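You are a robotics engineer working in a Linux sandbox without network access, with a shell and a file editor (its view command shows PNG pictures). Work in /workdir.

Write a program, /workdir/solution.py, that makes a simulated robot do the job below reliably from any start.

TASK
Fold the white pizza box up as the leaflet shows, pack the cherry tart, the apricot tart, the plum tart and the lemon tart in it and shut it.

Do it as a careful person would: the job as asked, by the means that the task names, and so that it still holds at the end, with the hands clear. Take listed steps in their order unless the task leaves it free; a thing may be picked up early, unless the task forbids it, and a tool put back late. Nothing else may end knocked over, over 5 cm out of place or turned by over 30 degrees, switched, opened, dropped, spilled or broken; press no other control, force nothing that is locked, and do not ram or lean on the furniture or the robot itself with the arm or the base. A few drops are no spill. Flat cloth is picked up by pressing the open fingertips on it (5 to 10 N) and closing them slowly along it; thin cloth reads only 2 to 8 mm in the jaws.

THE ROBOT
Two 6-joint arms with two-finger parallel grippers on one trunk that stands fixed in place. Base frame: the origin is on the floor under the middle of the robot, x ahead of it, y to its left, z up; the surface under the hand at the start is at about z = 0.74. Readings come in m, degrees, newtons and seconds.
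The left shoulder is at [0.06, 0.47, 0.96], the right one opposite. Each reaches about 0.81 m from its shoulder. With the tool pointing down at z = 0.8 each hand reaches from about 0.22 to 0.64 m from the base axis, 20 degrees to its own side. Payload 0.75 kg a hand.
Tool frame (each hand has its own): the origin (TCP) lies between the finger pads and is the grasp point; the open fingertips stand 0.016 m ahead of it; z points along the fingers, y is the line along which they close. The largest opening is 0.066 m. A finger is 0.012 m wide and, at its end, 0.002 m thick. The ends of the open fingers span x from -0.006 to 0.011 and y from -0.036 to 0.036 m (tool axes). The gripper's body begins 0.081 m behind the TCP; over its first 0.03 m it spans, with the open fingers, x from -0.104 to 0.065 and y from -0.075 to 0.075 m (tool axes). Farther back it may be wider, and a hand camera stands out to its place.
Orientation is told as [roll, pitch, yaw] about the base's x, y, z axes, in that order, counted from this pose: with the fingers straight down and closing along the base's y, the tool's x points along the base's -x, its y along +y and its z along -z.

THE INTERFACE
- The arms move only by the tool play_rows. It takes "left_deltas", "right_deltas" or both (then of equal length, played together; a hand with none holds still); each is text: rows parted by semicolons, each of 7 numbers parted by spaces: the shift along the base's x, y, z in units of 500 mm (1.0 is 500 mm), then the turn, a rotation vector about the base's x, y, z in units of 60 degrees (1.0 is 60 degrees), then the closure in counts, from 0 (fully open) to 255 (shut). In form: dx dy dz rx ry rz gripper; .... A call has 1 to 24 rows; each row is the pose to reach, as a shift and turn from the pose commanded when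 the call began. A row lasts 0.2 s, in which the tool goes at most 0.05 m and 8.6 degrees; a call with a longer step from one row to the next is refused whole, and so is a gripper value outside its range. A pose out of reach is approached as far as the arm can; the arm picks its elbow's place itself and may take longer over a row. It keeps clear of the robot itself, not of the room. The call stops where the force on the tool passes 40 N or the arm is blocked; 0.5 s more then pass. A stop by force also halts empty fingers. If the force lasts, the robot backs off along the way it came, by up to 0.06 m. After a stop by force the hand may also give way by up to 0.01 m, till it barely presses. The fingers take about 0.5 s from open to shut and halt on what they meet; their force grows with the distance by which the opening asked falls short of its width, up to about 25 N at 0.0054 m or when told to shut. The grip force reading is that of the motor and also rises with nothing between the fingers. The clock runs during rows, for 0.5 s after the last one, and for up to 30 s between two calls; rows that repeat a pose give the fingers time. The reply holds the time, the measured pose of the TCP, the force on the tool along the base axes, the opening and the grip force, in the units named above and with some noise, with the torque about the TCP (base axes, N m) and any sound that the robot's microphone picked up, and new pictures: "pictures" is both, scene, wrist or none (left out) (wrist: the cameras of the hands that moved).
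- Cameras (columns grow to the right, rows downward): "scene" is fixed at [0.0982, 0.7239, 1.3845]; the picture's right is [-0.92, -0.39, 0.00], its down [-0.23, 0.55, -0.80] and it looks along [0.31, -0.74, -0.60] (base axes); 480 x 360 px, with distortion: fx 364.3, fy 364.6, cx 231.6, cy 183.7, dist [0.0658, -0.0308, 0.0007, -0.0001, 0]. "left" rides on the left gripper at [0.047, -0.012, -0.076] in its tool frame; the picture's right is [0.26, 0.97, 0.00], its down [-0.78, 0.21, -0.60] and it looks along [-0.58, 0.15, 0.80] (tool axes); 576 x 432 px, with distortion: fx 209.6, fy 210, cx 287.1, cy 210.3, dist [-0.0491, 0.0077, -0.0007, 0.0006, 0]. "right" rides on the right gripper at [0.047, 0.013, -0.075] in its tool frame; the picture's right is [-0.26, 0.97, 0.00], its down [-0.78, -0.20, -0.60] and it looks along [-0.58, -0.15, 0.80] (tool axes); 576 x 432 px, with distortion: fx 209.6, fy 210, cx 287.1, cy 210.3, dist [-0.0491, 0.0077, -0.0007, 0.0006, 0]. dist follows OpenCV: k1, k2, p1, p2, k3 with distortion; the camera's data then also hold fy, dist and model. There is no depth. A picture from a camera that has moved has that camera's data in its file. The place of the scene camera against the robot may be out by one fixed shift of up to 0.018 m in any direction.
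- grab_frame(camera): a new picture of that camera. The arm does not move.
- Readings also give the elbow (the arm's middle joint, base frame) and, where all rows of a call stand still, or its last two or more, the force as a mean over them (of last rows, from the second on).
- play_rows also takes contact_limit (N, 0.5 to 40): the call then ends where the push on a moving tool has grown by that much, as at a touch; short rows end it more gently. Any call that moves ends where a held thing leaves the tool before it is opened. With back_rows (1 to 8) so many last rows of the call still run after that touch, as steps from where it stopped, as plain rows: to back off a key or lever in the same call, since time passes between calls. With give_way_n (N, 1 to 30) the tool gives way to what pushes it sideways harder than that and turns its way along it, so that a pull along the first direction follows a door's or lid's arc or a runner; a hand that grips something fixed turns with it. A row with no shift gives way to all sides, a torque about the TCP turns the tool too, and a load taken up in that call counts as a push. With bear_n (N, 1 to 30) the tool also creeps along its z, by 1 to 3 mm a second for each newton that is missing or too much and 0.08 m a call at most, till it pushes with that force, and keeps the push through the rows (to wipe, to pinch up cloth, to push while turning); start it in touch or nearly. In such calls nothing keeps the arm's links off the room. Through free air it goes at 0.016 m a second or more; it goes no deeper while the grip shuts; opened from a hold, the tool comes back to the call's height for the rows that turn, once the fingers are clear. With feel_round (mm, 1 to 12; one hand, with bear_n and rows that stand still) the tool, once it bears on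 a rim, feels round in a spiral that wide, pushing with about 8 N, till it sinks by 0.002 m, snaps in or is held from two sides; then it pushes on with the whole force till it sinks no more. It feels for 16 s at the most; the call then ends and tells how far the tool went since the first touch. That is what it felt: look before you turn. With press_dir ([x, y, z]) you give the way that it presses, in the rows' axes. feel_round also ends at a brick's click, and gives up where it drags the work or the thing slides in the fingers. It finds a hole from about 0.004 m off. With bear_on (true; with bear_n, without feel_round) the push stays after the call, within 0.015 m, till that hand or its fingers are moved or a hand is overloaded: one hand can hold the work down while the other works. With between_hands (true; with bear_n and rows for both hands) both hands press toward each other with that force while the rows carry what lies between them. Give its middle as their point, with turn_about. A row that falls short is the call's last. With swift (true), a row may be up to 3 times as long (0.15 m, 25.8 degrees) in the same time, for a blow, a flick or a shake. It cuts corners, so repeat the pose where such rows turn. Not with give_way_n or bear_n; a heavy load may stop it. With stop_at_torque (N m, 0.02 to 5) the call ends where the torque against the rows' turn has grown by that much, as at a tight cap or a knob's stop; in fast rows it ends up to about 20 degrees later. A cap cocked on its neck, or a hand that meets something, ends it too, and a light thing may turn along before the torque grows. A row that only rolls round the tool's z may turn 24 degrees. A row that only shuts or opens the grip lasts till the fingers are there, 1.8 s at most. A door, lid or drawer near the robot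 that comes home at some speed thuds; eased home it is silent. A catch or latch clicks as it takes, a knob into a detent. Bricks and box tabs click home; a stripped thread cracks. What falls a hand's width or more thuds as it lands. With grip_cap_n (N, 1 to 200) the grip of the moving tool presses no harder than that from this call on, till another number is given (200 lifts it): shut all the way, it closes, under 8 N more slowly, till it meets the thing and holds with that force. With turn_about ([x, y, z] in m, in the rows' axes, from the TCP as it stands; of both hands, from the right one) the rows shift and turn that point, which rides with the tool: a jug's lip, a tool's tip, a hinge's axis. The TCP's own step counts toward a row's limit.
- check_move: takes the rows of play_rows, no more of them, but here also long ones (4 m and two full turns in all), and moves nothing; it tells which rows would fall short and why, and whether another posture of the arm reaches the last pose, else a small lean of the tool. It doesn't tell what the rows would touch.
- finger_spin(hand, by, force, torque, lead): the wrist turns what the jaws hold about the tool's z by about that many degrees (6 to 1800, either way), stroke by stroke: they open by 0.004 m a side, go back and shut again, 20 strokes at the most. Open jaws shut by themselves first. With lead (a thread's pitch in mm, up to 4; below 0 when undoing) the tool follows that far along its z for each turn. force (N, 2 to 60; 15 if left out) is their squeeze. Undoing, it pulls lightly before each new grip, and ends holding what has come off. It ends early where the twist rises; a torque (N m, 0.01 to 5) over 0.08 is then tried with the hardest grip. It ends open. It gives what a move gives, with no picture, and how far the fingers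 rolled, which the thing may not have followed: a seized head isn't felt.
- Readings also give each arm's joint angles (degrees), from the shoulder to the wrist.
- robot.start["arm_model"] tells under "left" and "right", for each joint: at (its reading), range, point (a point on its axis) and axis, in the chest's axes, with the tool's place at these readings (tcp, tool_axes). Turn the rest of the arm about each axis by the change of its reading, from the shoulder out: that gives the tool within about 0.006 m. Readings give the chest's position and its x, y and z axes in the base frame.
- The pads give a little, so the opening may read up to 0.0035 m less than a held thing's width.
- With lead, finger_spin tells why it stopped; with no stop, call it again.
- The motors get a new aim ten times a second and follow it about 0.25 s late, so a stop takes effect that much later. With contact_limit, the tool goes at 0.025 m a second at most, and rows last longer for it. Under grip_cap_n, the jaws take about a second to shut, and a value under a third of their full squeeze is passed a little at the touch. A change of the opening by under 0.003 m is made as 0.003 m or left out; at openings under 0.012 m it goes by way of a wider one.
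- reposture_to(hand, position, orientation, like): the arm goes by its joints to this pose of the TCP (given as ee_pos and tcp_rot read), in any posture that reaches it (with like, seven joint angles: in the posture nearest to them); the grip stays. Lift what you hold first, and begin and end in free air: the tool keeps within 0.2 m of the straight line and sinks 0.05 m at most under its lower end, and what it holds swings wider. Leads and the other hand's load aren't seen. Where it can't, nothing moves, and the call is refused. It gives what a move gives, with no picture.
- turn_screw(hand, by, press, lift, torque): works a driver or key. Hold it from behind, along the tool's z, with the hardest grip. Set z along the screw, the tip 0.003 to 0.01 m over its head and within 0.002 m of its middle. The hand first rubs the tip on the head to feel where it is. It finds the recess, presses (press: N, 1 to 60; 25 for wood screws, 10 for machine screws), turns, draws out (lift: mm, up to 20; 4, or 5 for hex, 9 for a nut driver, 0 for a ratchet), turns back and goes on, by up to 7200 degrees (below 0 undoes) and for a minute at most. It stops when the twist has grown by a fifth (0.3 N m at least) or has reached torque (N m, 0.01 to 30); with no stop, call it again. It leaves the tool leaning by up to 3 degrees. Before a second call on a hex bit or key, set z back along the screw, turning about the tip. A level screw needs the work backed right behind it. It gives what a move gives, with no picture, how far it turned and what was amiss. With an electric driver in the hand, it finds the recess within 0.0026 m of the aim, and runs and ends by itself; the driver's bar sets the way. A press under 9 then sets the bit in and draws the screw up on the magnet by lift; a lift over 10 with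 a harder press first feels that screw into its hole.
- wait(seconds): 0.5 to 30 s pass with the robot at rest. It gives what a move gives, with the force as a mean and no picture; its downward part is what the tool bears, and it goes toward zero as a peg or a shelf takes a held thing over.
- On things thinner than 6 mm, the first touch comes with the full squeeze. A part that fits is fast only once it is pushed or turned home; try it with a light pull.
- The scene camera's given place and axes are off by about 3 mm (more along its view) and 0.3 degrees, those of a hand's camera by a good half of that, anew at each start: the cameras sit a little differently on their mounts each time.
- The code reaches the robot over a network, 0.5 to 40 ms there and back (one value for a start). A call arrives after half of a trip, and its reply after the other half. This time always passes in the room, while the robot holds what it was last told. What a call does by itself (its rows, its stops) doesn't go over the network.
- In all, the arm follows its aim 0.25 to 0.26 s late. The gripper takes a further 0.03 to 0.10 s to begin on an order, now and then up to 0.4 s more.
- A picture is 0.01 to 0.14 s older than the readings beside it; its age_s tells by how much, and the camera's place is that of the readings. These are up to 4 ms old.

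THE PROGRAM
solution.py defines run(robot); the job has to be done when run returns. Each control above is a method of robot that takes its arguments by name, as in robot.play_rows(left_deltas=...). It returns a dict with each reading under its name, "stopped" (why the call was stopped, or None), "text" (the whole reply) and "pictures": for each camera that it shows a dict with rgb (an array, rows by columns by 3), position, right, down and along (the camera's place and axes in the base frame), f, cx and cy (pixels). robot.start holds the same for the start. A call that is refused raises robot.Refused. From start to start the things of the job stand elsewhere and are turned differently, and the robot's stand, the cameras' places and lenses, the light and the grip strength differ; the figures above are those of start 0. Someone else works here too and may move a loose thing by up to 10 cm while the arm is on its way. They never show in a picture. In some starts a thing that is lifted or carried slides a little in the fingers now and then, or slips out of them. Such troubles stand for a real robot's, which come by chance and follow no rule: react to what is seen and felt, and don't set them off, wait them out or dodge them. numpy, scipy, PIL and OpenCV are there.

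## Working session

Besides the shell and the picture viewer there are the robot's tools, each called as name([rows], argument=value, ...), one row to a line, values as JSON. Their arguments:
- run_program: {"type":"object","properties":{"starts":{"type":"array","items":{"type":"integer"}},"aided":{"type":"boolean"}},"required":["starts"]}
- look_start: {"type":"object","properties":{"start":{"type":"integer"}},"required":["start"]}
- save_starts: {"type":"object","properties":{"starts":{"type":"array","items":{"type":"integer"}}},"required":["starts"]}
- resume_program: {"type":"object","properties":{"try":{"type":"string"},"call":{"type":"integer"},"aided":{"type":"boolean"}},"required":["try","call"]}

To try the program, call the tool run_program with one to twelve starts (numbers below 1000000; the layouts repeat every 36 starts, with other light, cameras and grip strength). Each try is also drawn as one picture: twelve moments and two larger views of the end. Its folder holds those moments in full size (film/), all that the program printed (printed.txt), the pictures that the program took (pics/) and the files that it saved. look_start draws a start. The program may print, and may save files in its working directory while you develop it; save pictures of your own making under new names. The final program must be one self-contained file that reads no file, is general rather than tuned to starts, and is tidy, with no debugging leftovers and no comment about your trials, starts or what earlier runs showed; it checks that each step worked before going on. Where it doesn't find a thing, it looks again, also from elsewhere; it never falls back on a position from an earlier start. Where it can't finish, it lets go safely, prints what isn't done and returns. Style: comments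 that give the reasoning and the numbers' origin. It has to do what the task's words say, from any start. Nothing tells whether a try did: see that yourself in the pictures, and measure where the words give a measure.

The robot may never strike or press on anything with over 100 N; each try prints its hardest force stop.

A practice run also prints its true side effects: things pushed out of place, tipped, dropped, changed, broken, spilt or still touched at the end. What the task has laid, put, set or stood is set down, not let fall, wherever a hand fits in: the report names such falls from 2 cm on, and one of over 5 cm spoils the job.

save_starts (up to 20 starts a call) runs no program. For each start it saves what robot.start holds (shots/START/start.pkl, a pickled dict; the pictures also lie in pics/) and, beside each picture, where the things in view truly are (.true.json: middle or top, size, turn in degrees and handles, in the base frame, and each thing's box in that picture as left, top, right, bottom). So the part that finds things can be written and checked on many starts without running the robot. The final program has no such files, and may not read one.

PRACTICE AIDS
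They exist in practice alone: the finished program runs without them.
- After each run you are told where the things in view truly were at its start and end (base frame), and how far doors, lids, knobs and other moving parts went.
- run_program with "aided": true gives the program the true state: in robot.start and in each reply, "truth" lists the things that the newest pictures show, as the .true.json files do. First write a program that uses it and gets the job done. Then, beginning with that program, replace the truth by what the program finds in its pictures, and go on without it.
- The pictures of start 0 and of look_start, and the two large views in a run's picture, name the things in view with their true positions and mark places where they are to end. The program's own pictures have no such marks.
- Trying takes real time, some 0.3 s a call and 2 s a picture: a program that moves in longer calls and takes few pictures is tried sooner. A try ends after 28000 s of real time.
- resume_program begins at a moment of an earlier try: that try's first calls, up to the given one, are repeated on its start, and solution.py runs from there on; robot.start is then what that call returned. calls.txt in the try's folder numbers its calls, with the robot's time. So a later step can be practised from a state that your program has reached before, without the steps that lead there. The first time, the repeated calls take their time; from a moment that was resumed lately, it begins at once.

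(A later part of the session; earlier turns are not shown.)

```bash
cd /workdir && cat src/p3_see.py
```

```text
# ---------------------------------------------------------------------------------------------
# Seeing. One Kalman filter holds the errors of both arms and of the scene camera, the place of
# the box and the angle of each fold. Every picture corrects it by the card's edges.

def block(xs, ys, zs):
    return np.array([(x, y, z) for x in xs for y in ys for z in zs]) * MM


def finger_corners(width, s):
    """Corners of a finger in the tool frame: a wedge that thickens toward its root."""
    w = width / 2 / MM
    levels = [((-0.5, 9.5), (0, 2.5), 16), ((-12, 25), (2, 21), -36), ((-17, 32), (3, 25), -49), ((-19, 27), (4, 26), -68)]
    return np.vstack([block(xs, [s * (w + y) for y in ys], [z]) for xs, ys, z in levels])


def arm_solids(arm):
    """Corner points of convex solids that cover an arm: those that its own camera may see, and the rest."""
    p, R, _, points = arm.true_pose(arm.q)
    jaws = [finger_corners(arm.width, s) for s in SIDES]
    if arm.opening == 0 and arm.width > 30 * MM:        # a tart is between them
        jaws.append(block((-22, 28), (-28, 28), (0, 22)))
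    body = [block((-35, 35), (-70, 70), (-70, -125)), block((-110, 65), (-25, 25), (-75, -135)),
            block((-35, 35), (-35, 35), (-125, -225))]
    cube = block((-45, 45), (-45, 45), (-45, 45))
    links = [np.vstack([points[a] + cube, points[b] + cube]) for a, b in ((0, 1), (1, 2), (2, 4))]
    return [solid @ R.T + p for solid in jaws] + links[:2], [solid @ R.T + p for solid in body] + links[2:]


CELL = 3 * MM       # PLAN is a grid over all of the table that the arms can reach
PLAN = np.stack(np.meshgrid(np.arange(0.08, 0.82, CELL), np.arange(-0.74, 0.74, CELL), indexing="ij"), 2)


class View:
    """One picture with its lens; the camera's pose comes from the filter."""

    def __init__(self, picture, arm=None):
        self.arm = arm
        self.rgb = cv2.GaussianBlur(picture["rgb"].astype(np.float32), (0, 0), 0.7)
        self.shade = np.log(self.rgb.mean(2) + 12)
        self.warmth = (self.rgb[..., 0] - self.rgb[..., 2]) / (self.rgb.sum(2) + 30)
        self.focal = np.array([picture["f"], picture.get("fy", picture["f"])])
        self.centre = np.array([picture["cx"], picture["cy"]])
        self.dist = np.array(picture.get("dist", np.zeros(5)), float)
        axes = Rotation.from_matrix(np.column_stack([picture[k] for k in ("right", "down", "along")])).as_matrix()
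        self.told = np.array(picture["position"], float), axes
        self.eye, self.axes = self.told
        if arm:
            self.q, (p, R) = arm.q.copy(), arm.reading
            self.mount = R.T @ (self.eye - p), R.T @ axes

    def project(self, points):
        """Pixels of points, and whether each lies before the camera and in the picture."""
        local = (points - self.eye) @ self.axes
        xy = local[:, :2] / np.maximum(local[:, 2:], 0.004)
        r2 = (xy ** 2).sum(1, keepdims=True)
        k1, k2, p1, p2, k3 = self.dist
        r = np.minimum(r2, 3.5 if self.arm else 1.0)    # the lens model holds only so far out
        cross = 2 * xy[:, :1] * xy[:, 1:]
        tangential = (r2 == r) * (cross * [p1, p2] + (r + 2 * xy ** 2) * [p2, p1])
        pixels = (xy * (1 + r * (k1 + r * (k2 + r * k3))) + tangential) * self.focal + self.centre
        inside = (pixels > 3).all(1) & (pixels < np.array(self.shade.shape[::-1]) - 4).all(1)
        return pixels, inside & (local[:, 2] > 0.02)

    def plan(self, level, *layers):
        """Layers of the picture as they lie on a level plane (PLAN), and where that is in sight."""
        pixels, seen = self.project(np.column_stack([PLAN.reshape(-1, 2), np.full(PLAN.size // 2, level)]))
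        pixels = pixels.astype(np.float32).reshape(PLAN.shape)
        hidden, *layers = (cv2.remap(layer, pixels, None, cv2.INTER_LINEAR) for layer in (self.hidden, *layers))
        steep = np.linalg.norm(PLAN - self.eye[:2], axis=2) < 2.5 * (self.eye[2] - level)
        return seen.reshape(steep.shape) & steep & (hidden == 0), *layers

    def hide(self, solids):
        """Mark the pixels behind these solids as unusable."""
        mask = np.zeros(self.shade.shape, np.uint8)
        for corners in solids:
            depth = (corners - self.eye) @ self.axes[:, 2] - 0.005
            a, b = np.nonzero((depth[:, None] > 0) & (depth[None] <= 0))
            cuts = corners[a] + (corners[b] - corners[a]) * (depth[a] / (depth[a] - depth[b]))[:, None]
            front = np.vstack([corners[depth > 0], cuts])
            if len(front) > 2:
                # straight edges bend in the lens, so points between the corners count too
                between = np.vstack([(front[:, None] * t + front[None] * (1 - t)).reshape(-1, 3) for t in (0.25, 0.5)])
                pixels = np.clip(self.project(between)[0], -20000, 20000)
                cv2.fillConvexPoly(mask, cv2.convexHull(pixels.astype(np.int32)), 1)
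        if self.arm:
            mask[int(0.8 * len(mask)):] = 1             # the finger rail
        self.hidden = cv2.dilate(mask, np.ones((11, 11) if self.arm else (5, 5), np.uint8))

    def across(self, points, along):
        """Pixels, image normals, and pixels per metre across lines through these points."""
        pixels, seen = self.project(points)
        slopes = np.stack([(self.project(points + 1e-4 * e)[0] - pixels) / 1e-4 for e in np.eye(3)], 2)
        tangent = np.einsum("nij,nj->ni", slopes, along)
        normal = tangent[:, ::-1] * [1, -1] / (np.linalg.norm(tangent, axis=1)[:, None] + 1e-9)
        return pixels, seen, normal, np.einsum("ni,nij->nj", normal, slopes), np.linalg.norm(tangent, axis=1)

    def profiles(self, pixels, normal, half):
        """Brightness (log) and warmth across lines in half-pixel steps, and where they may be used."""
        steps = np.arange(-half, half + 0.1, 0.5)
        rows, cols = (pixels[:, i:i + 1] + normal[:, i:i + 1] * steps for i in (1, 0))
        shade, warmth = (sum(map_coordinates(layer, [rows + d * normal[:, :1], cols - d * normal[:, 1:]], order=1,
                                             mode="nearest") for d in (-2, 0, 2)) / 3
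                         for layer in (self.shade, self.warmth))
        return steps, shade, warmth, map_coordinates(self.hidden, [rows, cols], order=0, cval=1) == 0


def peak(steps, score, strength):
    """Place of the best-scoring crest in each row of strengths, refined on a parabola."""
    a, b, c = strength[:, :-2], strength[:, 1:-1], strength[:, 2:]
    score = score[:, 1:-1] * (b >= a) * (b >= c)
    best = np.arange(len(score)), score.argmax(1)
    shift = 0.25 * (a - c)[best] / np.minimum((a - 2 * b + c)[best], -1e-9)
    return steps[1:-1][best[1]] + np.clip(shift, -0.25, 0.25), score[best] > 0


ARM_STATE = {"left": slice(0, 30), "right": slice(30, 60)}
SCENE, PLACE, TILT, FOLDS = slice(60, 66), slice(66, 69), slice(69, 72), slice(72, 72 + len(NAMES))
SIZE = FOLDS.stop
YAW = TILT.start + 2
VAGUE = 12              # a fold in more doubt than this (degrees) is looked for, not just corrected
# A finger's outline as its camera sees it, from and to (tool frame, y outward from the pad):
# its end, its far ridge and its near ridge. Measured in pictures.
FINGER_LINES = np.array([[(8, -0.3, 16), (1, -0.3, 16)], [(-1.7, 0, 13), (-7.7, 1.5, -4)],
                         [(8.7, 6, 13), (13.3, 9.8, -4)]]) * MM


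class World:
    def __init__(self, start):
        self.x = np.zeros(SIZE)
        self.x[PLACE.start + 2] = TABLE + CARD / 2
        self.P = np.diag(np.r_[ARM_SPREAD, ARM_SPREAD, [10 * MM] * 3, [0.3 * DEG] * 3, 0.02, 0.02, 0.3 * MM,
                               0.05 * DEG, 0.05 * DEG, 3 * DEG, [0.2 * DEG] * len(NAMES)] ** 2)
        self.arms = {hand: Arm(hand, start, self.x[ARM_STATE[hand]]) for hand in HANDS}
        self.locked = False             # whether the front wall's tabs are in their slots

    # ---- the box as now believed

    @property
    def sense(self):
        """1 with the lid to the robot's left. With -1 the box's frame is mirrored, so that
        its x still points away from the robot and the hands merely swap their parts."""
        return 1 if np.cos(self.x[YAW]) > 0 else -1

    def box_axes(self):
        return turn(UP * self.x[YAW]) * [self.sense, 1, 1]

    def at(self, x, y, z=0.0):
        """Base-frame point for millimetres in the box's frame, z counted from the table."""
        return np.r_[self.x[PLACE][:2], TABLE] + self.towards(x, y, z) * MM

    def towards(self, x, y, z=0.0):
        return self.box_axes() @ np.array([x, y, z], float)

    def local(self, point):
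        return self.box_axes().T @ (point - self.at(0, 0)) / MM

    def angle(self, name):
        return self.x[FOLDS][NAMES.index(name)] / DEG

    def doubt(self, name):
        k = FOLDS.start + NAMES.index(name)
        return np.sqrt(self.P[k, k]) / DEG

    def frames(self, **angles):
        folds = self.x[FOLDS].copy()
        for name, angle in angles.items():
            folds[NAMES.index(name)] = angle * DEG
        return panel_frames(turn(np.r_[self.x[TILT][:2], 0]) @ self.box_axes(), self.x[PLACE], folds)

    def corners(self):
        """The corners of each panel as it now stands."""
        return [np.c_[PANELS[name][3], np.zeros(len(PANELS[name][3]))] @ R.T + t for name, (R, t) in self.frames().items()]

    def top(self):
        """Height of the box's highest corner over the table (mm)."""
        return (np.vstack(self.corners())[:, 2].max() - TABLE) / MM

    def reset(self, k, value, spread):
        self.x[k] = value
        self.P[k, :] = self.P[:, k] = 0
        self.P[k, k] = spread ** 2

    def expect(self, name, angle, spread):
        self.reset(FOLDS.start + NAMES.index(name), angle * DEG, spread * DEG)

    def lock(self):
        self.locked = True
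        for name, angle in LOCKED_FOLDS.items():
            self.expect(name, angle, 0.3)

    def forget_play(self, arm):
        for k in np.arange(SIZE)[ARM_STATE[arm.name]][PLAY]:
            self.reset(k, 0, JOINT_PLAY)

    def loosen(self, shift, x=0, y=0):
        """Allow for the box having slid by (x, y), give or take shift (mm), for its raised folds
        having crept, and for the joints' play."""
        self.x[PLACE] += self.towards(x, y) * MM
        spread = np.zeros(SIZE)
        spread[PLACE][:2], spread[YAW] = shift * MM, shift / 3 * DEG
        spread[FOLDS] = [DEG * (self.angle(name) > 3 and self.doubt(name) < 3 and not (self.locked and name in LOCKED_FOLDS))
                         for name in NAMES]
        for state in ARM_STATE.values():
            spread[state][PLAY] = JOINT_PLAY / 3
        self.P += np.diag(spread ** 2)

    # ---- cameras

    def view(self, name, picture):
        view = View(picture, self.arms.get(name))
        self.aim(view)
        solids = []
        for hand, arm in self.arms.items():
            ahead, behind = arm_solids(arm)
            solids += ahead if hand == name else ahead + behind
        view.hide(solids)
        return view

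    def aim(self, view):
        """Set the view's true pose; return how its shift and turn follow the state."""
        by_state = np.zeros((6, SIZE))
        if view.arm is None:
            view.eye, view.axes = view.told[0] + self.x[SCENE][:3], turn(self.x[SCENE][3:]) @ view.told[1]
            by_state[:, SCENE] = np.eye(6)
            return by_state
        arm, e = view.arm, view.arm.errors
        p, R, axes, points = arm.true_pose(view.q)
        view.eye, view.axes = p + R @ (view.mount[0] + e[EYE_SHIFT]), R @ turn(e[EYE_TURN]) @ view.mount[1]
        J = by_state[:, ARM_STATE[arm.name]]
        J[:, ZERO] = J[:, PLAY] = np.vstack([np.cross(axes, view.eye - points).T, axes.T])
        J[:, FLEX] = J[:, ZERO] * levers(p, R, axes, points)
        J[:3, FOOT_SHIFT], J[:3, EYE_SHIFT], J[3:, EYE_TURN] = np.eye(3), R, R
        J[:, FOOT_TURN] = np.vstack([-skew(view.eye - points[0]), np.eye(3)])
        return by_state

    # ---- measuring

    def marks_in(self, view, frames, chosen):
        """Those of the chosen marks that this view should show, and what each should look like."""
        if self.angle("top") + self.angle("inner") > 170:
            chosen = chosen & ~MARK_IN_HEM
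        panel, kind = MARK_PANEL[chosen], MARK_KIND[chosen]
        Rs, ts = (np.array([frames[name][i] for name in NAMES]) for i in (0, 1))
        R = Rs[panel]
        points = np.einsum("nij,nj->ni", R, MARK_POINT[chosen]) + ts[panel]
        out, face = np.einsum("nij,nj->ni", R, MARK_OUT[chosen]), R[:, :, 2]
        _, seen, normal, slope, stretch = view.across(points, np.cross(face, out))
        scale = np.linalg.norm(slope, axis=1) + 1e-9
        facing = (slope * out).sum(1) / scale
        normal, slope = (v * np.where(facing < 0, -1, 1)[:, None] for v in (normal, slope))
        back = view.eye - points
        thick = (slope * face).sum(1) * CARD            # pixels that the cut covers
        band = (kind == FLUTED) & ((back * out).sum(1) > 0) & (np.abs(thick) > 2.5)
        # a band is seen even edge-on, so its line of sight is tried a little clear of the card
        seen &= (band | (np.abs(facing) > 0.08)) & (
            first_hit(frames, view.eye, points + out * MM * band[:, None])[1] > np.linalg.norm(back, axis=1) - 4 * MM)
        # white card ends at the face that lies farther out in the picture; at a brown cut, at the nearer face
        nearer = points + face * (np.sign((back * face).sum(1)) * CARD / 2)[:, None]
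        rim = points + face * (np.sign(thick) * CARD / 2)[:, None]
        beyond = slope / scale[:, None] ** 2
        behind = first_hit(frames, view.eye, rim + 1.5 * beyond)[0]
        level = (behind >= 0) & (np.abs((Rs[behind, :, 2] * face).sum(1)) > 0.97)
        line = (kind == SLOT) | (kind == HINGE) & level
        clear = (behind < 0) & (first_hit(frames, view.eye, rim + 5 * beyond)[0] < 0) & ~line & ~band
        step = (behind >= 0) & ~level & ~line & ~band
        near_face = line | step & (kind == HINGE) | (kind == FLUTED)
        points = np.where(band[:, None], points, np.where(near_face[:, None], nearer, rim))
        # beyond x = 0.63 the white leaflet or the wall may lie behind an edge, so that it needn't show
        ground = view.eye[:2] - back[:, :2] * ((view.eye[2] - TABLE) / np.maximum(back[:, 2], 1e-6))[:, None]
        dark = (ground[:, 0] < 0.63) & (np.abs(ground[:, 1]) < 0.6)
        marks = dict(panel=panel, points=points, pixels=view.project(points)[0], normal=normal, slope=slope,
                     clear=clear, band=band, slot=kind == SLOT, line=line, sure=clear | band | (kind == SLOT),
                     due=clear & dark | band | (kind == SLOT),
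                     weight=np.minimum(1.0, stretch * 5.5 * MM / 7))    # crowded marks repeat one another
        return {key: value[seen & (clear | band | line | step)] for key, value in marks.items()}

    def strengths(self, view, marks, half):
        """How much each place across the marks looks as it should; 1 is the least that counts."""
        steps, shade, warmth, usable = view.profiles(marks["pixels"], marks["normal"], half + 4)
        fall = -2 * gaussian_filter1d(shade, 1.5, axis=1, order=1)
        dip, ridge = (gaussian_filter1d(v - v.mean(1, keepdims=True), 5, axis=1, order=2, truncate=5) * 25
                      for v in (shade, -warmth))
        clear, band, slot, line = (marks[key][:, None] for key in ("clear", "band", "slot", "line"))
        # card is over twice as bright as the table; folds and creases differ by a few per cent
        strength = np.select([clear, band, slot, line], [fall / 0.06, ridge / 0.012, dip / 0.05, dip / 0.008],
                             np.abs(fall) / 0.012)
        strength[~marks["sure"][:, None] & (gaussian_filter1d(np.abs(fall), 4, axis=1) > 0.07)] = 0
        return steps[8:-8], strength[:, 8:-8] * usable[:, 8:-8], usable[:, 8:-8]

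    def jacobian(self, view, frames, marks):
        """Change of each mark's place across its line with the state."""
        points, slope = marks["points"], marks["slope"]
        H = -np.hstack([slope, np.cross(points - view.eye, slope)]) @ self.aim(view)
        H[:, PLACE], H[:, TILT] = slope, np.cross(points - self.x[PLACE], slope)
        for k, name in enumerate(NAMES[1:], 1):
            (R, t), (_, point, axis, _) = frames[name], PANELS[name]
            lever = np.cross(points - R @ point - t, slope) @ (R @ axis) * self.sense
            H[:, FOLDS.start + k] = MOVED_BY[marks["panel"], k] * lever
        return H

    def vague(self):
        return np.sqrt(np.diag(self.P)[FOLDS]) > VAGUE * DEG

    def update(self, views):
        """Fit the state to the views. Returns the share of the card's outline found in place."""
        start, inverse = self.x.copy(), np.linalg.inv(self.P)
        chosen = ~MOVED_BY[MARK_PANEL][:, self.vague()].any(1)
        # the search band starts as wide as the doubt and narrows to the sharpness of an edge
        for narrow in (1, 0.8, 0.6, 0.45, 0.3, 0.2, 0.12, 0.06, 0, 0):
            frames, information, pull, tally = self.frames(), inverse.copy(), inverse @ (start - self.x), np.zeros(2)
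            for view in views:
                self.aim(view)
                marks = self.marks_in(view, frames, chosen)
                if not len(marks["panel"]):
                    continue
                H = self.jacobian(view, frames, marks)
                wide = 1.2 + narrow * np.minimum(np.sqrt(((H @ self.P) * H).sum(1)), 16)
                steps, strength, usable = self.strengths(view, marks, np.ceil(2.5 * wide.max()))
                near = np.exp(-0.5 * (steps / (1.5 * wide[:, None])) ** 2) * (np.abs(steps) < 2.5 * wide[:, None])
                offset, ok = peak(steps, np.sqrt(np.maximum(strength, 0)) * (strength > 1) * near, strength)
                ok &= marks["sure"] | (wide < 4)        # faint lines are mistaken from afar
                noise = np.where(marks["sure"], 1.0, 2.5) * np.maximum(1, wide / 2)
                weight = ok * marks["weight"] / noise ** 2 / (1 + (offset / wide) ** 2) ** 2
                information += (H * weight[:, None]).T @ H
                pull += H.T @ (weight * offset)
                counted = marks["due"] * usable[:, len(steps) // 2] * marks["weight"]
                tally += (counted * ok * (np.abs(offset) < 2)).sum(), counted.sum()
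            self.x += np.linalg.solve(information, pull)
        self.P = np.linalg.inv(information)
        for view in views:
            self.aim(view)
        return tally[0] / max(tally[1], 10)

    def agreement(self, views, frames, chosen):
        """Chosen marks that are found near their place, less half of those that are missing."""
        total = 0.0
        for view in views:
            marks = self.marks_in(view, frames, chosen)
            if len(marks["panel"]):
                _, strength, usable = self.strengths(view, marks, 3)
                found = np.clip(strength.max(1) - 0.5, 0, 1)
                total += (marks["weight"] * usable.all(1) * np.select([marks["due"], marks["sure"]], [1.5 * found - 0.5, found], 0.2 * found - 0.1)).sum()
        return total

    def scan(self, views, name):
        """The angle at which a vague fold best agrees with the views; None if none does."""
        k = NAMES.index(name)
        others = self.vague() & (np.arange(len(NAMES)) != k)
        chosen = MOVED_BY[MARK_PANEL, k] & ~MOVED_BY[MARK_PANEL][:, others].any(1)
        middle, doubt = self.angle(name), self.doubt(name)
        angles = np.arange(max(-3, middle - 2 * doubt), min(110, middle + 2 * doubt), 2.0)
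        scores = np.array([self.agreement(views, self.frames(**{name: angle}), chosen) for angle in angles])
        scores = gaussian_filter1d(scores, 0.7)
        return angles[scores.argmax()] if scores.max() > 1.5 else None

    def fit(self, views):
        """Like update, but vague folds are looked for first, with the box fitted without them."""
        names = [name for name, vague in zip(NAMES, self.vague()) if vague]
        if names:
            before = self.x.copy(), self.P.copy()
            self.update(views)
            found = {}
            for name in names:
                angle = self.scan(views, name)
                if angle is not None:
                    found[name] = angle
                    self.expect(name, angle, 4)
            self.x[:], self.P = before
            for name, angle in found.items():
                self.expect(name, angle, 4)
        return self.update(views)

    # ---- finding the box afresh

    def likeness(self, view, card):
        """For each cell of PLAN: how well the card's outline would fit with the box shifted there."""
        half = 150
        shape = np.zeros((2 * half + 1,) * 2, np.uint8)
        for corners in self.corners():
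            rays = corners - view.eye
            shadow = view.eye + rays * ((TABLE - view.eye[2]) / np.minimum(rays[:, 2], -0.02))[:, None]
            cells = (shadow - self.x[PLACE])[:, 1::-1] / CELL + half
            cv2.fillConvexPoly(shape, np.round(np.clip(cells, -5000, 5000)).astype(np.int32), 1)
        around = cv2.dilate(shape, np.ones((17, 17), np.uint8)) - shape
        template = shape / max(shape.sum(), 1) - around / max(around.sum(), 1)
        return cv2.filter2D(card, -1, template.astype(np.float32), borderType=cv2.BORDER_CONSTANT)

    def search(self, views, turns, reach, blur):
        """Place and yaw, within these turns (degrees) and reach (m) of the present ones, at which
        the bright patch in the views best fits the box. The views may disagree by blur (m)."""
        cards = []
        for view in views:
            seen, shade, warmth = view.plan(TABLE, view.shade, view.warmth)
            seen &= warmth < np.median(view.warmth) + 0.08      # neither crust nor a wooden floor
            levels = np.clip(shade * 40, 0, 255).astype(np.uint8)
            split = cv2.threshold(levels[seen], 0, 255, cv2.THRESH_OTSU)[0] if seen.any() else 0
            cards.append((np.where(levels > split, 1, -1) * seen).astype(np.float32))
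        within = np.linalg.norm(PLAN - self.x[PLACE][:2], axis=2) < reach
        slack = np.ones((2 * int(blur / CELL) + 1,) * 2, np.uint8)
        yaw, results = self.x[YAW], []
        for change in turns:
            self.x[YAW] = yaw + change * DEG
            maps = [self.likeness(view, card) for view, card in zip(views, cards)]
            score = np.where(within, sum(cv2.dilate(m, slack) + m / 2 for m in maps), -np.inf)
            results.append((score.max(), *PLAN.reshape(-1, 2)[score.argmax()], self.x[YAW]))
        self.x[YAW] = yaw
        return max(results)[1:]

    def place(self, x, y, yaw, shift, turned):
        self.reset(PLACE.start, x, shift * MM)
        self.reset(PLACE.start + 1, y, shift * MM)
        self.reset(YAW, yaw, turned * DEG)

    # ---- the fingertips

    def sight_fingertips(self, view):
        """Learn from the outline of the open fingers how the camera sits; False if it doesn't show."""
        arm, prior = view.arm, self.x.copy()
        lines = np.vstack([FINGER_LINES * [1, s, 1] + [0, s * arm.width / 2, 0] for s in SIDES])
        along = np.repeat(lines[:, 1] - lines[:, 0], 5, 0)
        points = np.repeat(lines[:, 0], 5, 0) + along * np.tile(np.linspace(0.1, 0.9, 5), 6)[:, None]
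        inside = np.repeat(lines.reshape(2, -1, 3).mean(1), 15, 0)
        for half in (11, 6, 3, 3):
            self.aim(view)
            p, R = arm.true_pose(view.q)[:2]
            pixels, _, normal, slope, _ = view.across(points @ R.T + p, along @ R.T)
            outward = np.sign(((pixels - view.project(inside @ R.T + p)[0]) * normal).sum(1))
            steps, shade = view.profiles(pixels, normal * outward[:, None], half + 4)[:2]
            rise = gaussian_filter1d(np.exp(shade), 1.5, axis=1, order=1)[:, 8:-8]
            offset, ok = peak(steps[8:-8], rise * (rise > 0.03 * np.exp(shade[:, 8:-8])), rise)
            H = np.zeros((len(points), SIZE))
            H[:, ARM_STATE[arm.name]][:, EYE_SHIFT] = -slope @ R
            H[:, ARM_STATE[arm.name]][:, EYE_TURN] = -np.cross(points @ R.T + p - view.eye, slope) @ R
            noise = np.where(ok, 0.4 + 0.6 * np.abs(offset) / np.sqrt(half), 1e3)
            gain = self.P @ H.T @ np.linalg.inv(H @ self.P @ H.T + np.diag(noise ** 2))
            self.x[:] = prior + gain @ (offset * outward + H @ (self.x - prior))
        if np.sum(ok & (np.abs(offset) < 0.7)) < 24:
            self.x[:] = prior
            return False
        self.P -= gain @ H @ self.P
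        return True


# ---- the tarts: dark cups, 56 mm wide and 22 mm high, with a rim of crust round the filling

TART_RADIUS, TART_TOP = 28 * MM, 21 * MM
# In the order of packing: hue of each filling (degrees, the table taken as grey), and the log
# of its red against that of its crust.
FILLINGS = {"cherry": (4, -0.18), "apricot": (27, 0.16), "plum": (-8, -0.6), "lemon": (46, 0.19)}


def ring(inner, outer):
    radius = np.hypot(*np.mgrid[-15:16, -15:16]) * CELL
    weights = np.clip(np.minimum(radius - inner, outer - radius) / CELL + 0.5, 0, 1)
    return (weights / weights.sum()).astype(np.float32)


def find_tarts(view, level=TABLE):
    """name -> (middle, its spread in m) of the tarts standing on this level that the view shows."""
    seen, warmth, rgb = view.plan(level + TART_TOP, view.warmth, view.rgb)
    if not seen.any():
        return {}
    crust = np.clip((warmth - np.median(warmth[seen]) - 0.05) / 0.1, 0, 1)
    kernels = ring(21 * MM, TART_RADIUS), ring(TART_RADIUS + MM, 36 * MM), ring(6 * MM, 15 * MM)
    shares = [np.maximum(cv2.filter2D(seen.astype(np.float32), -1, k), 1e-3) for k in kernels]

    def mean(layer, k):
        return cv2.filter2D(layer * seen, -1, kernels[k]) / shares[k]

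    score = (mean(crust, 0) - mean(crust, 1)) * (np.minimum.reduce(shares) > 0.55)
    peaks = (score > 0.5) & (score == cv2.dilate(score, np.ones((15, 15), np.uint8)))
    red, green, blue = (mean(rgb[..., c], 2) / np.median(rgb[..., c][seen]) for c in range(3))
    hue = np.degrees(np.arctan2(np.sqrt(3) * (green - blue), 2 * red - green - blue))
    redness = np.log((mean(rgb[..., 0], 2) + 8) / (mean(rgb[..., 0], 0) + 8))
    found = []
    for i, j in np.argwhere(peaks[2:-2, 2:-2]) + 2:
        near = slice(i - 2, i + 3), slice(j - 2, j + 3)
        weights = np.maximum(score[near] - 0.7 * score[i, j], 0)
        middle = np.einsum("ij,ijk->k", weights, PLAN[near]) / weights.sum()
        # an error of aim grows with the distance and with the slant of the view
        slanted = np.sum((np.r_[middle, level] - view.eye) ** 2) / (view.eye[2] - level)
        spread = MM + (0.02 if view.arm else 0.006) * slanted / shares[0][i, j] ** 2
        unlike, name = min((np.hypot((hue[i, j] - h) / 10, (redness[i, j] - r) / 0.15), name)
                           for name, (h, r) in FILLINGS.items())
        if spread < 16 * MM:
            found.append((unlike, name, tuple(middle), spread))
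    return {name: (np.array(middle), spread) for _, name, middle, spread in sorted(found, reverse=True)}
```

```bash
cd /workdir && cat src/p2_box.py src/z_dbg.py; cat w/edge.py; cat w/lib.py | head -60
```

```text
# ---------------------------------------------------------------------------------------------
# The box. Its frame lies in the middle of the floor, half way through the card, with y toward
# the lid. All figures are millimetres measured on the flat blank; "+" and "-" name the two
# halves along x.

CARD = 2.8 * MM
SIDES = (-1, 1)


def strip(half, y0, y1):
    return [(-half, y0), (half, y0), (half, y1), (-half, y1)]


def make_panels():
    """name -> (parent, point on the hinge, hinge axis, convex outline)."""
    panels = {
        "floor": (None, (0, 0), (1, 0), strip(91.5, -96.6, 96.6)),
        "front": ("floor", (0, -96.6), (-1, 0), strip(91.5, -144.6, -96.6)),
        "top": ("front", (0, -144.6), (-1, 0), strip(88.5, -151.4, -144.6)),
        "inner": ("top", (0, -151.4), (-1, 0), [(-87, -199), (87, -199), (88.4, -151.4), (-88.4, -151.4)]),
        "back": ("floor", (0, 96.6), (1, 0), strip(91.5, 96.6, 144.6)),
        "lid": ("back", (0, 144.6), (1, 0), strip(86.9, 144.6, 327.4)),
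        "flap": ("lid", (0, 327.4), (1, 0), [(-82, 327.4), (82, 327.4), (72, 367), (-72, 367)]),
    }
    for s in SIDES:
        def mirrored(points):
            return [(s * x, y) for x, y in points][::s]
        side = named("side", s)
        panels[side] = ("floor", (s * 91.5, 0), (0, -s), mirrored(
            [(91.5, -93.2), (139.5, -93.2), (139.5, 93.2), (91.5, 93.2)]))
        panels[named("front ear", s)] = (side, (0, -93.2), (-1, 0), mirrored(
            [(94, -153.6), (129.5, -153.6), (137.8, -132), (137.8, -93.2), (94, -93.2)]))
        panels[named("back ear", s)] = (side, (0, 93.2), (1, 0), mirrored(
            [(94, 93.2), (138, 93.2), (138, 127), (128.6, 148), (94, 148)]))
        panels[named("wing", s)] = ("lid", (s * 86.9, 0), (0, -s), mirrored(
            [(86.9, 149), (99, 153), (112, 166.5), (127, 193.5), (127, 304.3), (86.9, 321)]))
    return {name: (parent, np.r_[point, 0] * MM, np.r_[axis, 0.0], np.array(outline) * MM)
            for name, (parent, point, axis, outline) in panels.items()}


def named(part, s):
    return part + ("+" if s > 0 else "-")


PANELS = make_panels()
NAMES = list(PANELS)
# The angles at which the tabs hold these folds once they have clicked into their slots
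LOCKED_FOLDS = {"front": 89.5, "top": 84, "inner": 95.5, "side-": 89, "side+": 89, "front ear-": 89.6, "front ear+": 89.6}


def lineage(name):
    return [] if name == "floor" else lineage(PANELS[name][0]) + [name]


def panel_frames(R, origin, angles):
    """name -> (R, t) that carries a point of the flat blank to its place; angles by NAMES."""
    frames = {"floor": (R, origin)}
    for name, angle in zip(NAMES[1:], angles[1:]):
        parent, point, axis, _ = PANELS[name]
        Rp, tp = frames[parent]
        Rc = Rp @ turn(axis * angle)
        frames[name] = Rc, tp + Rp @ point - Rc @ point
    return frames


def outline_edges(outline):
    """Start, direction, outward normal and length of each edge of an anticlockwise outline."""
    step = np.roll(outline, -1, 0) - outline
    length = np.linalg.norm(step, axis=1)
    along = step / length[:, None]
    return outline, along, along[:, ::-1] * [1, -1], length


EDGES = {name: outline_edges(PANELS[name][3]) for name in NAMES}


def on_hinge(name, point):
    _, origin, axis, _ = PANELS[name]
    return name != "floor" and abs(np.cross(axis, np.r_[point, 0] - origin)[2]) < 0.1 * MM


def make_marks():
    """Points along the lines that show in a picture: (panel, point, outward normal, kind)."""
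    marks = []
    for k, name in enumerate(NAMES[1:], 1):
        children = [c for c in NAMES if PANELS[c][0] == name]
        for start, along, out, length in zip(*EDGES[name]):
            middle = start + along * length / 2
            if length < 15 * MM or any(on_hinge(c, middle) for c in children):
                continue
            kind = HINGE if on_hinge(name, middle) else CUT if "lid" in lineage(name) and abs(out[0]) < 0.7 else FLUTED
            for t in np.linspace(4 * MM, length - 4 * MM, max(2, int(length / (5.5 * MM)))):
                point = start + along * t
                if name == "inner" and out[1] < -0.9:       # two tabs stand out by 3 mm
                    if min(abs(abs(point[0]) - x * MM) for x in (33.5, 67.5)) < 3 * MM:
                        continue
                    point = point + out * 3 * MM * (33.5 * MM < abs(point[0]) < 67.5 * MM)
                marks.append((k, *point, 0, *out, 0, kind))
    for x in np.arange(38, 66, 4.5):                        # the two slots in the floor
        marks += [(0, s * x * MM, -89.8 * MM, 0, 0, 1, 0, SLOT) for s in SIDES]
    marks = np.array(marks)
    return marks[:, 0].astype(int), marks[:, 1:4], marks[:, 4:7], marks[:, 7].astype(int)


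# Most cuts lay the flutes bare, a brown band; those across the lid look white.
CUT, FLUTED, HINGE, SLOT = range(4)
MARK_PANEL, MARK_POINT, MARK_OUT, MARK_KIND = make_marks()
MARK_IN_HEM = (MARK_KIND == SLOT) | np.array(["front ear" in NAMES[k] for k in MARK_PANEL])
MOVED_BY = np.array([[hinge in lineage(name) for hinge in NAMES] for name in NAMES])


def first_hit(frames, eye, points):
    """Panel that the ray from eye through each point meets first (-1: none), and how far off."""
    rays = points - eye
    rays = rays / np.linalg.norm(rays, axis=1)[:, None]
    which, reach = np.full(len(rays), -1), np.full(len(rays), np.inf)
    for k, name in enumerate(NAMES):
        R, t = frames[name]
        origin, local = R.T @ (eye - t), rays @ R
        far = -origin[2] / np.where(np.abs(local[:, 2]) < 1e-6, 1e-6, local[:, 2])
        start, _, out, _ = EDGES[name]
        outside = ((origin[:2] + far[:, None] * local[:, :2]) @ out.T - (start * out).sum(1)).max(1)
        hit = (far > 0) & (far < reach) & (outside < 0)
        which[hit], reach[hit] = k, far[hit]
    return which, reach


# ======== development only ========
import sys, pickle, time, traceback, os, glob, json, copy
np.set_printoptions(precision=1, suppress=True, linewidth=220)
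CFG = json.load(open('/workdir/cfg.json'))
TRUE = {'front': 'front wall', 'top': 'wall top', 'inner': 'inner wall', 'back': 'back wall', 'lid': 'lid', 'flap': 'lid flap'}
def true_name(n, sense):
    if n in TRUE: return 'white pizza box ' + TRUE[n]
    lr = 'right' if (n[-1] == '+') == (sense > 0) else 'left'
    return 'white pizza box %s %s' % (lr, n[:-1].replace('wing', 'lid wing'))
def short(n): return n.replace('front ear', 'fe').replace('back ear', 'be')
class Proxy:
    def __init__(s, robot):
        s._r = robot; s.start = robot.start; s.Refused = robot.Refused; s.log = []; s.truth = {}; s.job = None; s.base = 0; s.pics = 0
        s.time = robot.start.get('time', 0); s.last = robot.start; s.seen(robot.start)
    def seen(s, rep):
        s.fresh = set()
        for t in rep.get('truth') or []:
            s.truth[t['name']] = t; s.fresh.add(t['name'])
    def n(s): return s.base + len(s.log)
    def __getattr__(s, name):
        def call(**kw):
            where = [f.name for f in traceback.extract_stack()[:-1] if f.name not in ('move', 'play', 'call', 'arrive', 'guide', 'views', '<listcomp>', 'prepared', 'attempt', 'run', '<lambda>', 'dbg_observe')][-2:]
            try: rep = getattr(s._r, name)(**kw)
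            except Exception as e:
                s.log.append({'name': name, 'args': kw, 'rep': {}, 'refused': str(e), 'tag': where[-1]}); print('REFUSED', name, str(e)[:300]); raise
            s.log.append({'name': name, 'args': kw, 'rep': rep, 'tag': '/'.join(where)})
            W = s.job.world
            s.log[-1]['state'] = dict(x=W.x.copy(), P=W.P.astype(np.float32) if rep.get('pictures') else None, level={h: s.job.hands[h].level for h in HANDS}, goal={h: a.goal.copy() for h, a in W.arms.items()})
            if rep.get('pictures'): s.seen(rep); s.pics += 1
            if 'left_ee_pos' in rep: s.last = rep
            if rep.get('stopped'): print(s.n(), 'STOPPED', where, rep['stopped'][:110])
            for line in rep.get('text', '').split('\n'):
                if 'heard' in line.lower() or 'reach' in line: print(s.n(), 'TEXT', where, line[:200])
            if name == 'play_rows' and where[-1] in CFG.get('peek', []):
                cam = 'right' if 'right_deltas' in kw else 'left'
                pic = s._r.grab_frame(camera=cam); s.log.append({'name': 'grab_frame', 'args': {}, 'rep': pic, 'tag': 'peek', 'state': s.log[-1]['state']}); s.seen(pic)
                print(s.n() - 1, 'peek', where[-1], 'w%.1f f%.1f' % (rep[cam + '_width'] / MM, rep[cam + '_finger_force']), ' '.join('%s=%.0f' % (short(n), a) for n, a in true_angles(s).items() if true_name(n, W.sense) in s.fresh and a > 3))
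            return rep
        return call
def true_angles(P):
    return {n: P.truth[true_name(n, P.job.world.sense)]['now'] for n in NAMES[1:] if true_name(n, P.job.world.sense) in P.truth}
def state_text(P, before):
    W = P.job.world; b = P.truth.get('white pizza box'); A = true_angles(P); txt = 'box %.0f %.0f %.1f' % (*W.x[PLACE][:2] / MM, W.x[YAW] / DEG)
    if b: txt += ' err %.1f %.1f %.1f' % (*(W.x[PLACE][:2] - b['centre'][:2]) / MM, (W.x[YAW] / DEG - b['yaw'] + 180) % 360 - 180)
    for k, n in enumerate(NAMES[1:], 1):
        if before[k] > 3.5 or n in A and abs(A[n] - W.angle(n)) > 4:
            txt += ' %s=%.1f~%.0f' % (short(n), W.angle(n), W.doubt(n)) + ('(%s%.1f)' % ('' if true_name(n, W.sense) in P.fresh else '?', A[n]) if n in A else '')
    return txt
_fit = World.fit
def dbg_fit(self, views):
    before = np.sqrt(np.diag(self.P)[FOLDS]) / DEG; q = _fit(self, views); P = PROXY
    print(P.n(), ' ', P.log[-1]['tag'] if P.log else '', ''.join(v.arm.name[0] if v.arm else 's' for v in views), 'q%.2f' % q, state_text(P, before), 'play %.2f' % max(np.abs(a.errors[PLAY]).max() / DEG for a in self.arms.values()))
    return q
World.fit = dbg_fit
_sight = World.sight_fingertips
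def dbg_sight(self, view):
    e = view.arm.errors[EYE_SHIFT].copy(); ok = _sight(self, view); print('   tips', view.arm.name, ok, e / MM, '->', view.arm.errors[EYE_SHIFT] / MM); return ok
World.sight_fingertips = dbg_sight
def run(robot):
    global PROXY
    sys.stdout = open('out.txt', 'w', buffering=1); t0 = time.time()
    P = PROXY = Proxy(robot); checks = {}; first = 0
    if 'arm_model' not in robot.start or robot.start.get('time', 0) > 0:
        run_dir, first = CFG['resume']
        c = pickle.load(open(sorted(glob.glob('/workdir/runs/%s*' % run_dir))[0] + '/checks.pkl', 'rb'))[first]
        P.start = c['start']; job = Job(P); P.base = c['call']; P.truth = {**c['truth'], **P.truth}
        job.world.x[:], job.world.P = c['x'], c['P']
        for k in ('tarts', 'clicks', 'packed'): setattr(job, k, c[k])
        for h, hand in job.hands.items():
            hand.level, hand.bias = c['hands'][h][:2]; hand.pin = c['hands'][h][2] if len(c['hands'][h]) > 2 else round(-c['arms'][h]['push'][2])
            for k, v in c['arms'][h].items(): setattr(hand.arm, k, v)
        start = c['start']
        if job.clicks and first > 7: job.world.lock()
    else:
        job = Job(P); start = {k: v for k, v in robot.start.items() if k != 'pictures'}
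    P.job = job
    try:
        for k, (what, step) in enumerate(job.steps()):
            if k < first: continue
            checks[k] = copy.deepcopy(dict(call=P.n(), start=start, x=job.world.x, P=job.world.P, tarts=job.tarts, clicks=job.clicks, packed=job.packed, truth=P.truth,
                hands={h: (v.level, v.bias, v.pin) for h, v in job.hands.items()}, arms={h: {f: getattr(a, f) for f in ('goal', 'sent', 'way', 'trim', 'opening', 'push', 'q', 'reading', 'width')} for h, a in job.world.arms.items()}))
            print('== STEP', k, what, 'call', P.n(), 't%.0f' % P.last.get('time', 0), 'real %.0f' % (time.time() - t0), 'level %.1f %.1f' % tuple(h.level for h in job.hands.values()))
            if k >= CFG['until']: break
            if not job.attempt(what, step, CFG['tries']): print('GAVE UP'); break
        else:
            print('DONE', P.n(), 'pics', P.pics, 'real %.0f' % (time.time() - t0), {short(n): round(a) for n, a in true_angles(P).items()}); job.finish()
    except Exception: print(traceback.format_exc())
    finally:
        pickle.dump({'start': robot.start, 'log': P.log, 'base': P.base}, open('log.pkl', 'wb')); pickle.dump(checks, open('checks.pkl', 'wb'))
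exec(open('/workdir/w/lib.py').read())
ims=[]
for s in map(int,sys.argv[1:]):
    S,T=shot(s); W=World(S); v=W.view('scene',S['pictures']['scene'])
    xs=np.arange(0.10,0.80,0.002); ys=np.arange(0.7,-0.7,-0.004)
    G=np.stack(np.meshgrid(xs,ys),2); px,seen=v.project(np.c_[G.reshape(-1,2),np.full(G.size//2,TABLE)])
    im=cv2.remap(v.rgb,px.astype(np.float32).reshape(G.shape),None,cv2.INTER_LINEAR); im=(255*(im/255)**0.7).astype(np.uint8)[:,:,::-1].copy()
    for x in (0.2,0.3,0.6,0.7): cv2.line(im,(int((x-0.1)/0.002),0),(int((x-0.1)/0.002),350),(0,255,255) if x==0.3 else (255,128,0),1)
    cv2.putText(im,str(s),(4,18),0,0.7,(0,255,255),2); ims.append(cv2.resize(im,(315,280)))
cv2.imwrite('/workdir/w/a.png',np.vstack([np.hstack(ims[i:i+6]) for i in range(0,len(ims),6)]))
import glob,pickle,json,time,sys
src=''.join(open(f).read() for f in sorted(glob.glob('/workdir/src/p[1-6]_*.py')))
exec(compile(src,'parts','exec'))
np.set_printoptions(precision=2, suppress=True, linewidth=200)
def shot(s):
    S=pickle.load(open(f'/workdir/shots/{s}/start.pkl','rb')); T={}
    for f in glob.glob(f'/workdir/shots/{s}/pics/*.true.json'):
        for t in json.load(open(f))['things']: T[t['name']]=t
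    return S,T
def load(run):
    d=sorted(glob.glob('/workdir/runs/%s*'%run))[0]; D=pickle.load(open(d+'/log.pkl','rb')); D['dir']=d
    if 'arm_model' not in D['start'] or D.get('base'):
        D['start0']=next(iter(pickle.load(open(d+'/checks.pkl','rb')).values()))['start']
    else: D['start0']=D['start']
    return D
def world_at(D,n):
    """World with the state that was logged at absolute call n, and arms as last read."""
    L=D['log']; i=n-D.get('base',0)-1
    W=World(D['start0']); st=L[i]['state']; W.x[:]=st['x']
    if st['P'] is not None: W.P=st['P'].astype(float); W.P=(W.P+W.P.T)/2+1e-12*np.eye(len(W.P))
    rep=next((e['rep'] for e in L[i::-1] if 'left_ee_pos' in e['rep']),D['start'])
    for h,a in W.arms.items(): a.read(rep)
    return W
def views_at(D,W,*ns):
    return [W.view(k,p) for n in ns for k,p in D['log'][n-D.get('base',0)-1]['rep']['pictures'].items()]
def draw(W,v,sc=2,frames=None):
    im=(255*(np.clip(v.rgb,0,255)/255)**0.75).astype(np.uint8)[:,:,::-1]; im=cv2.resize(im,None,fx=sc,fy=sc,interpolation=cv2.INTER_CUBIC)
    m=W.marks_in(v,frames or W.frames(),np.ones(len(MARK_PANEL),bool))
    for p,c,b,s in zip(m['pixels'],m['clear'],m['band'],m['sure']):
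        cv2.circle(im,tuple(np.round((p+0.5)*sc-0.5).astype(int)),1,(0,255,0) if c else (0,128,255) if b else (255,0,255) if s else (255,128,0),-1)
    return im
```

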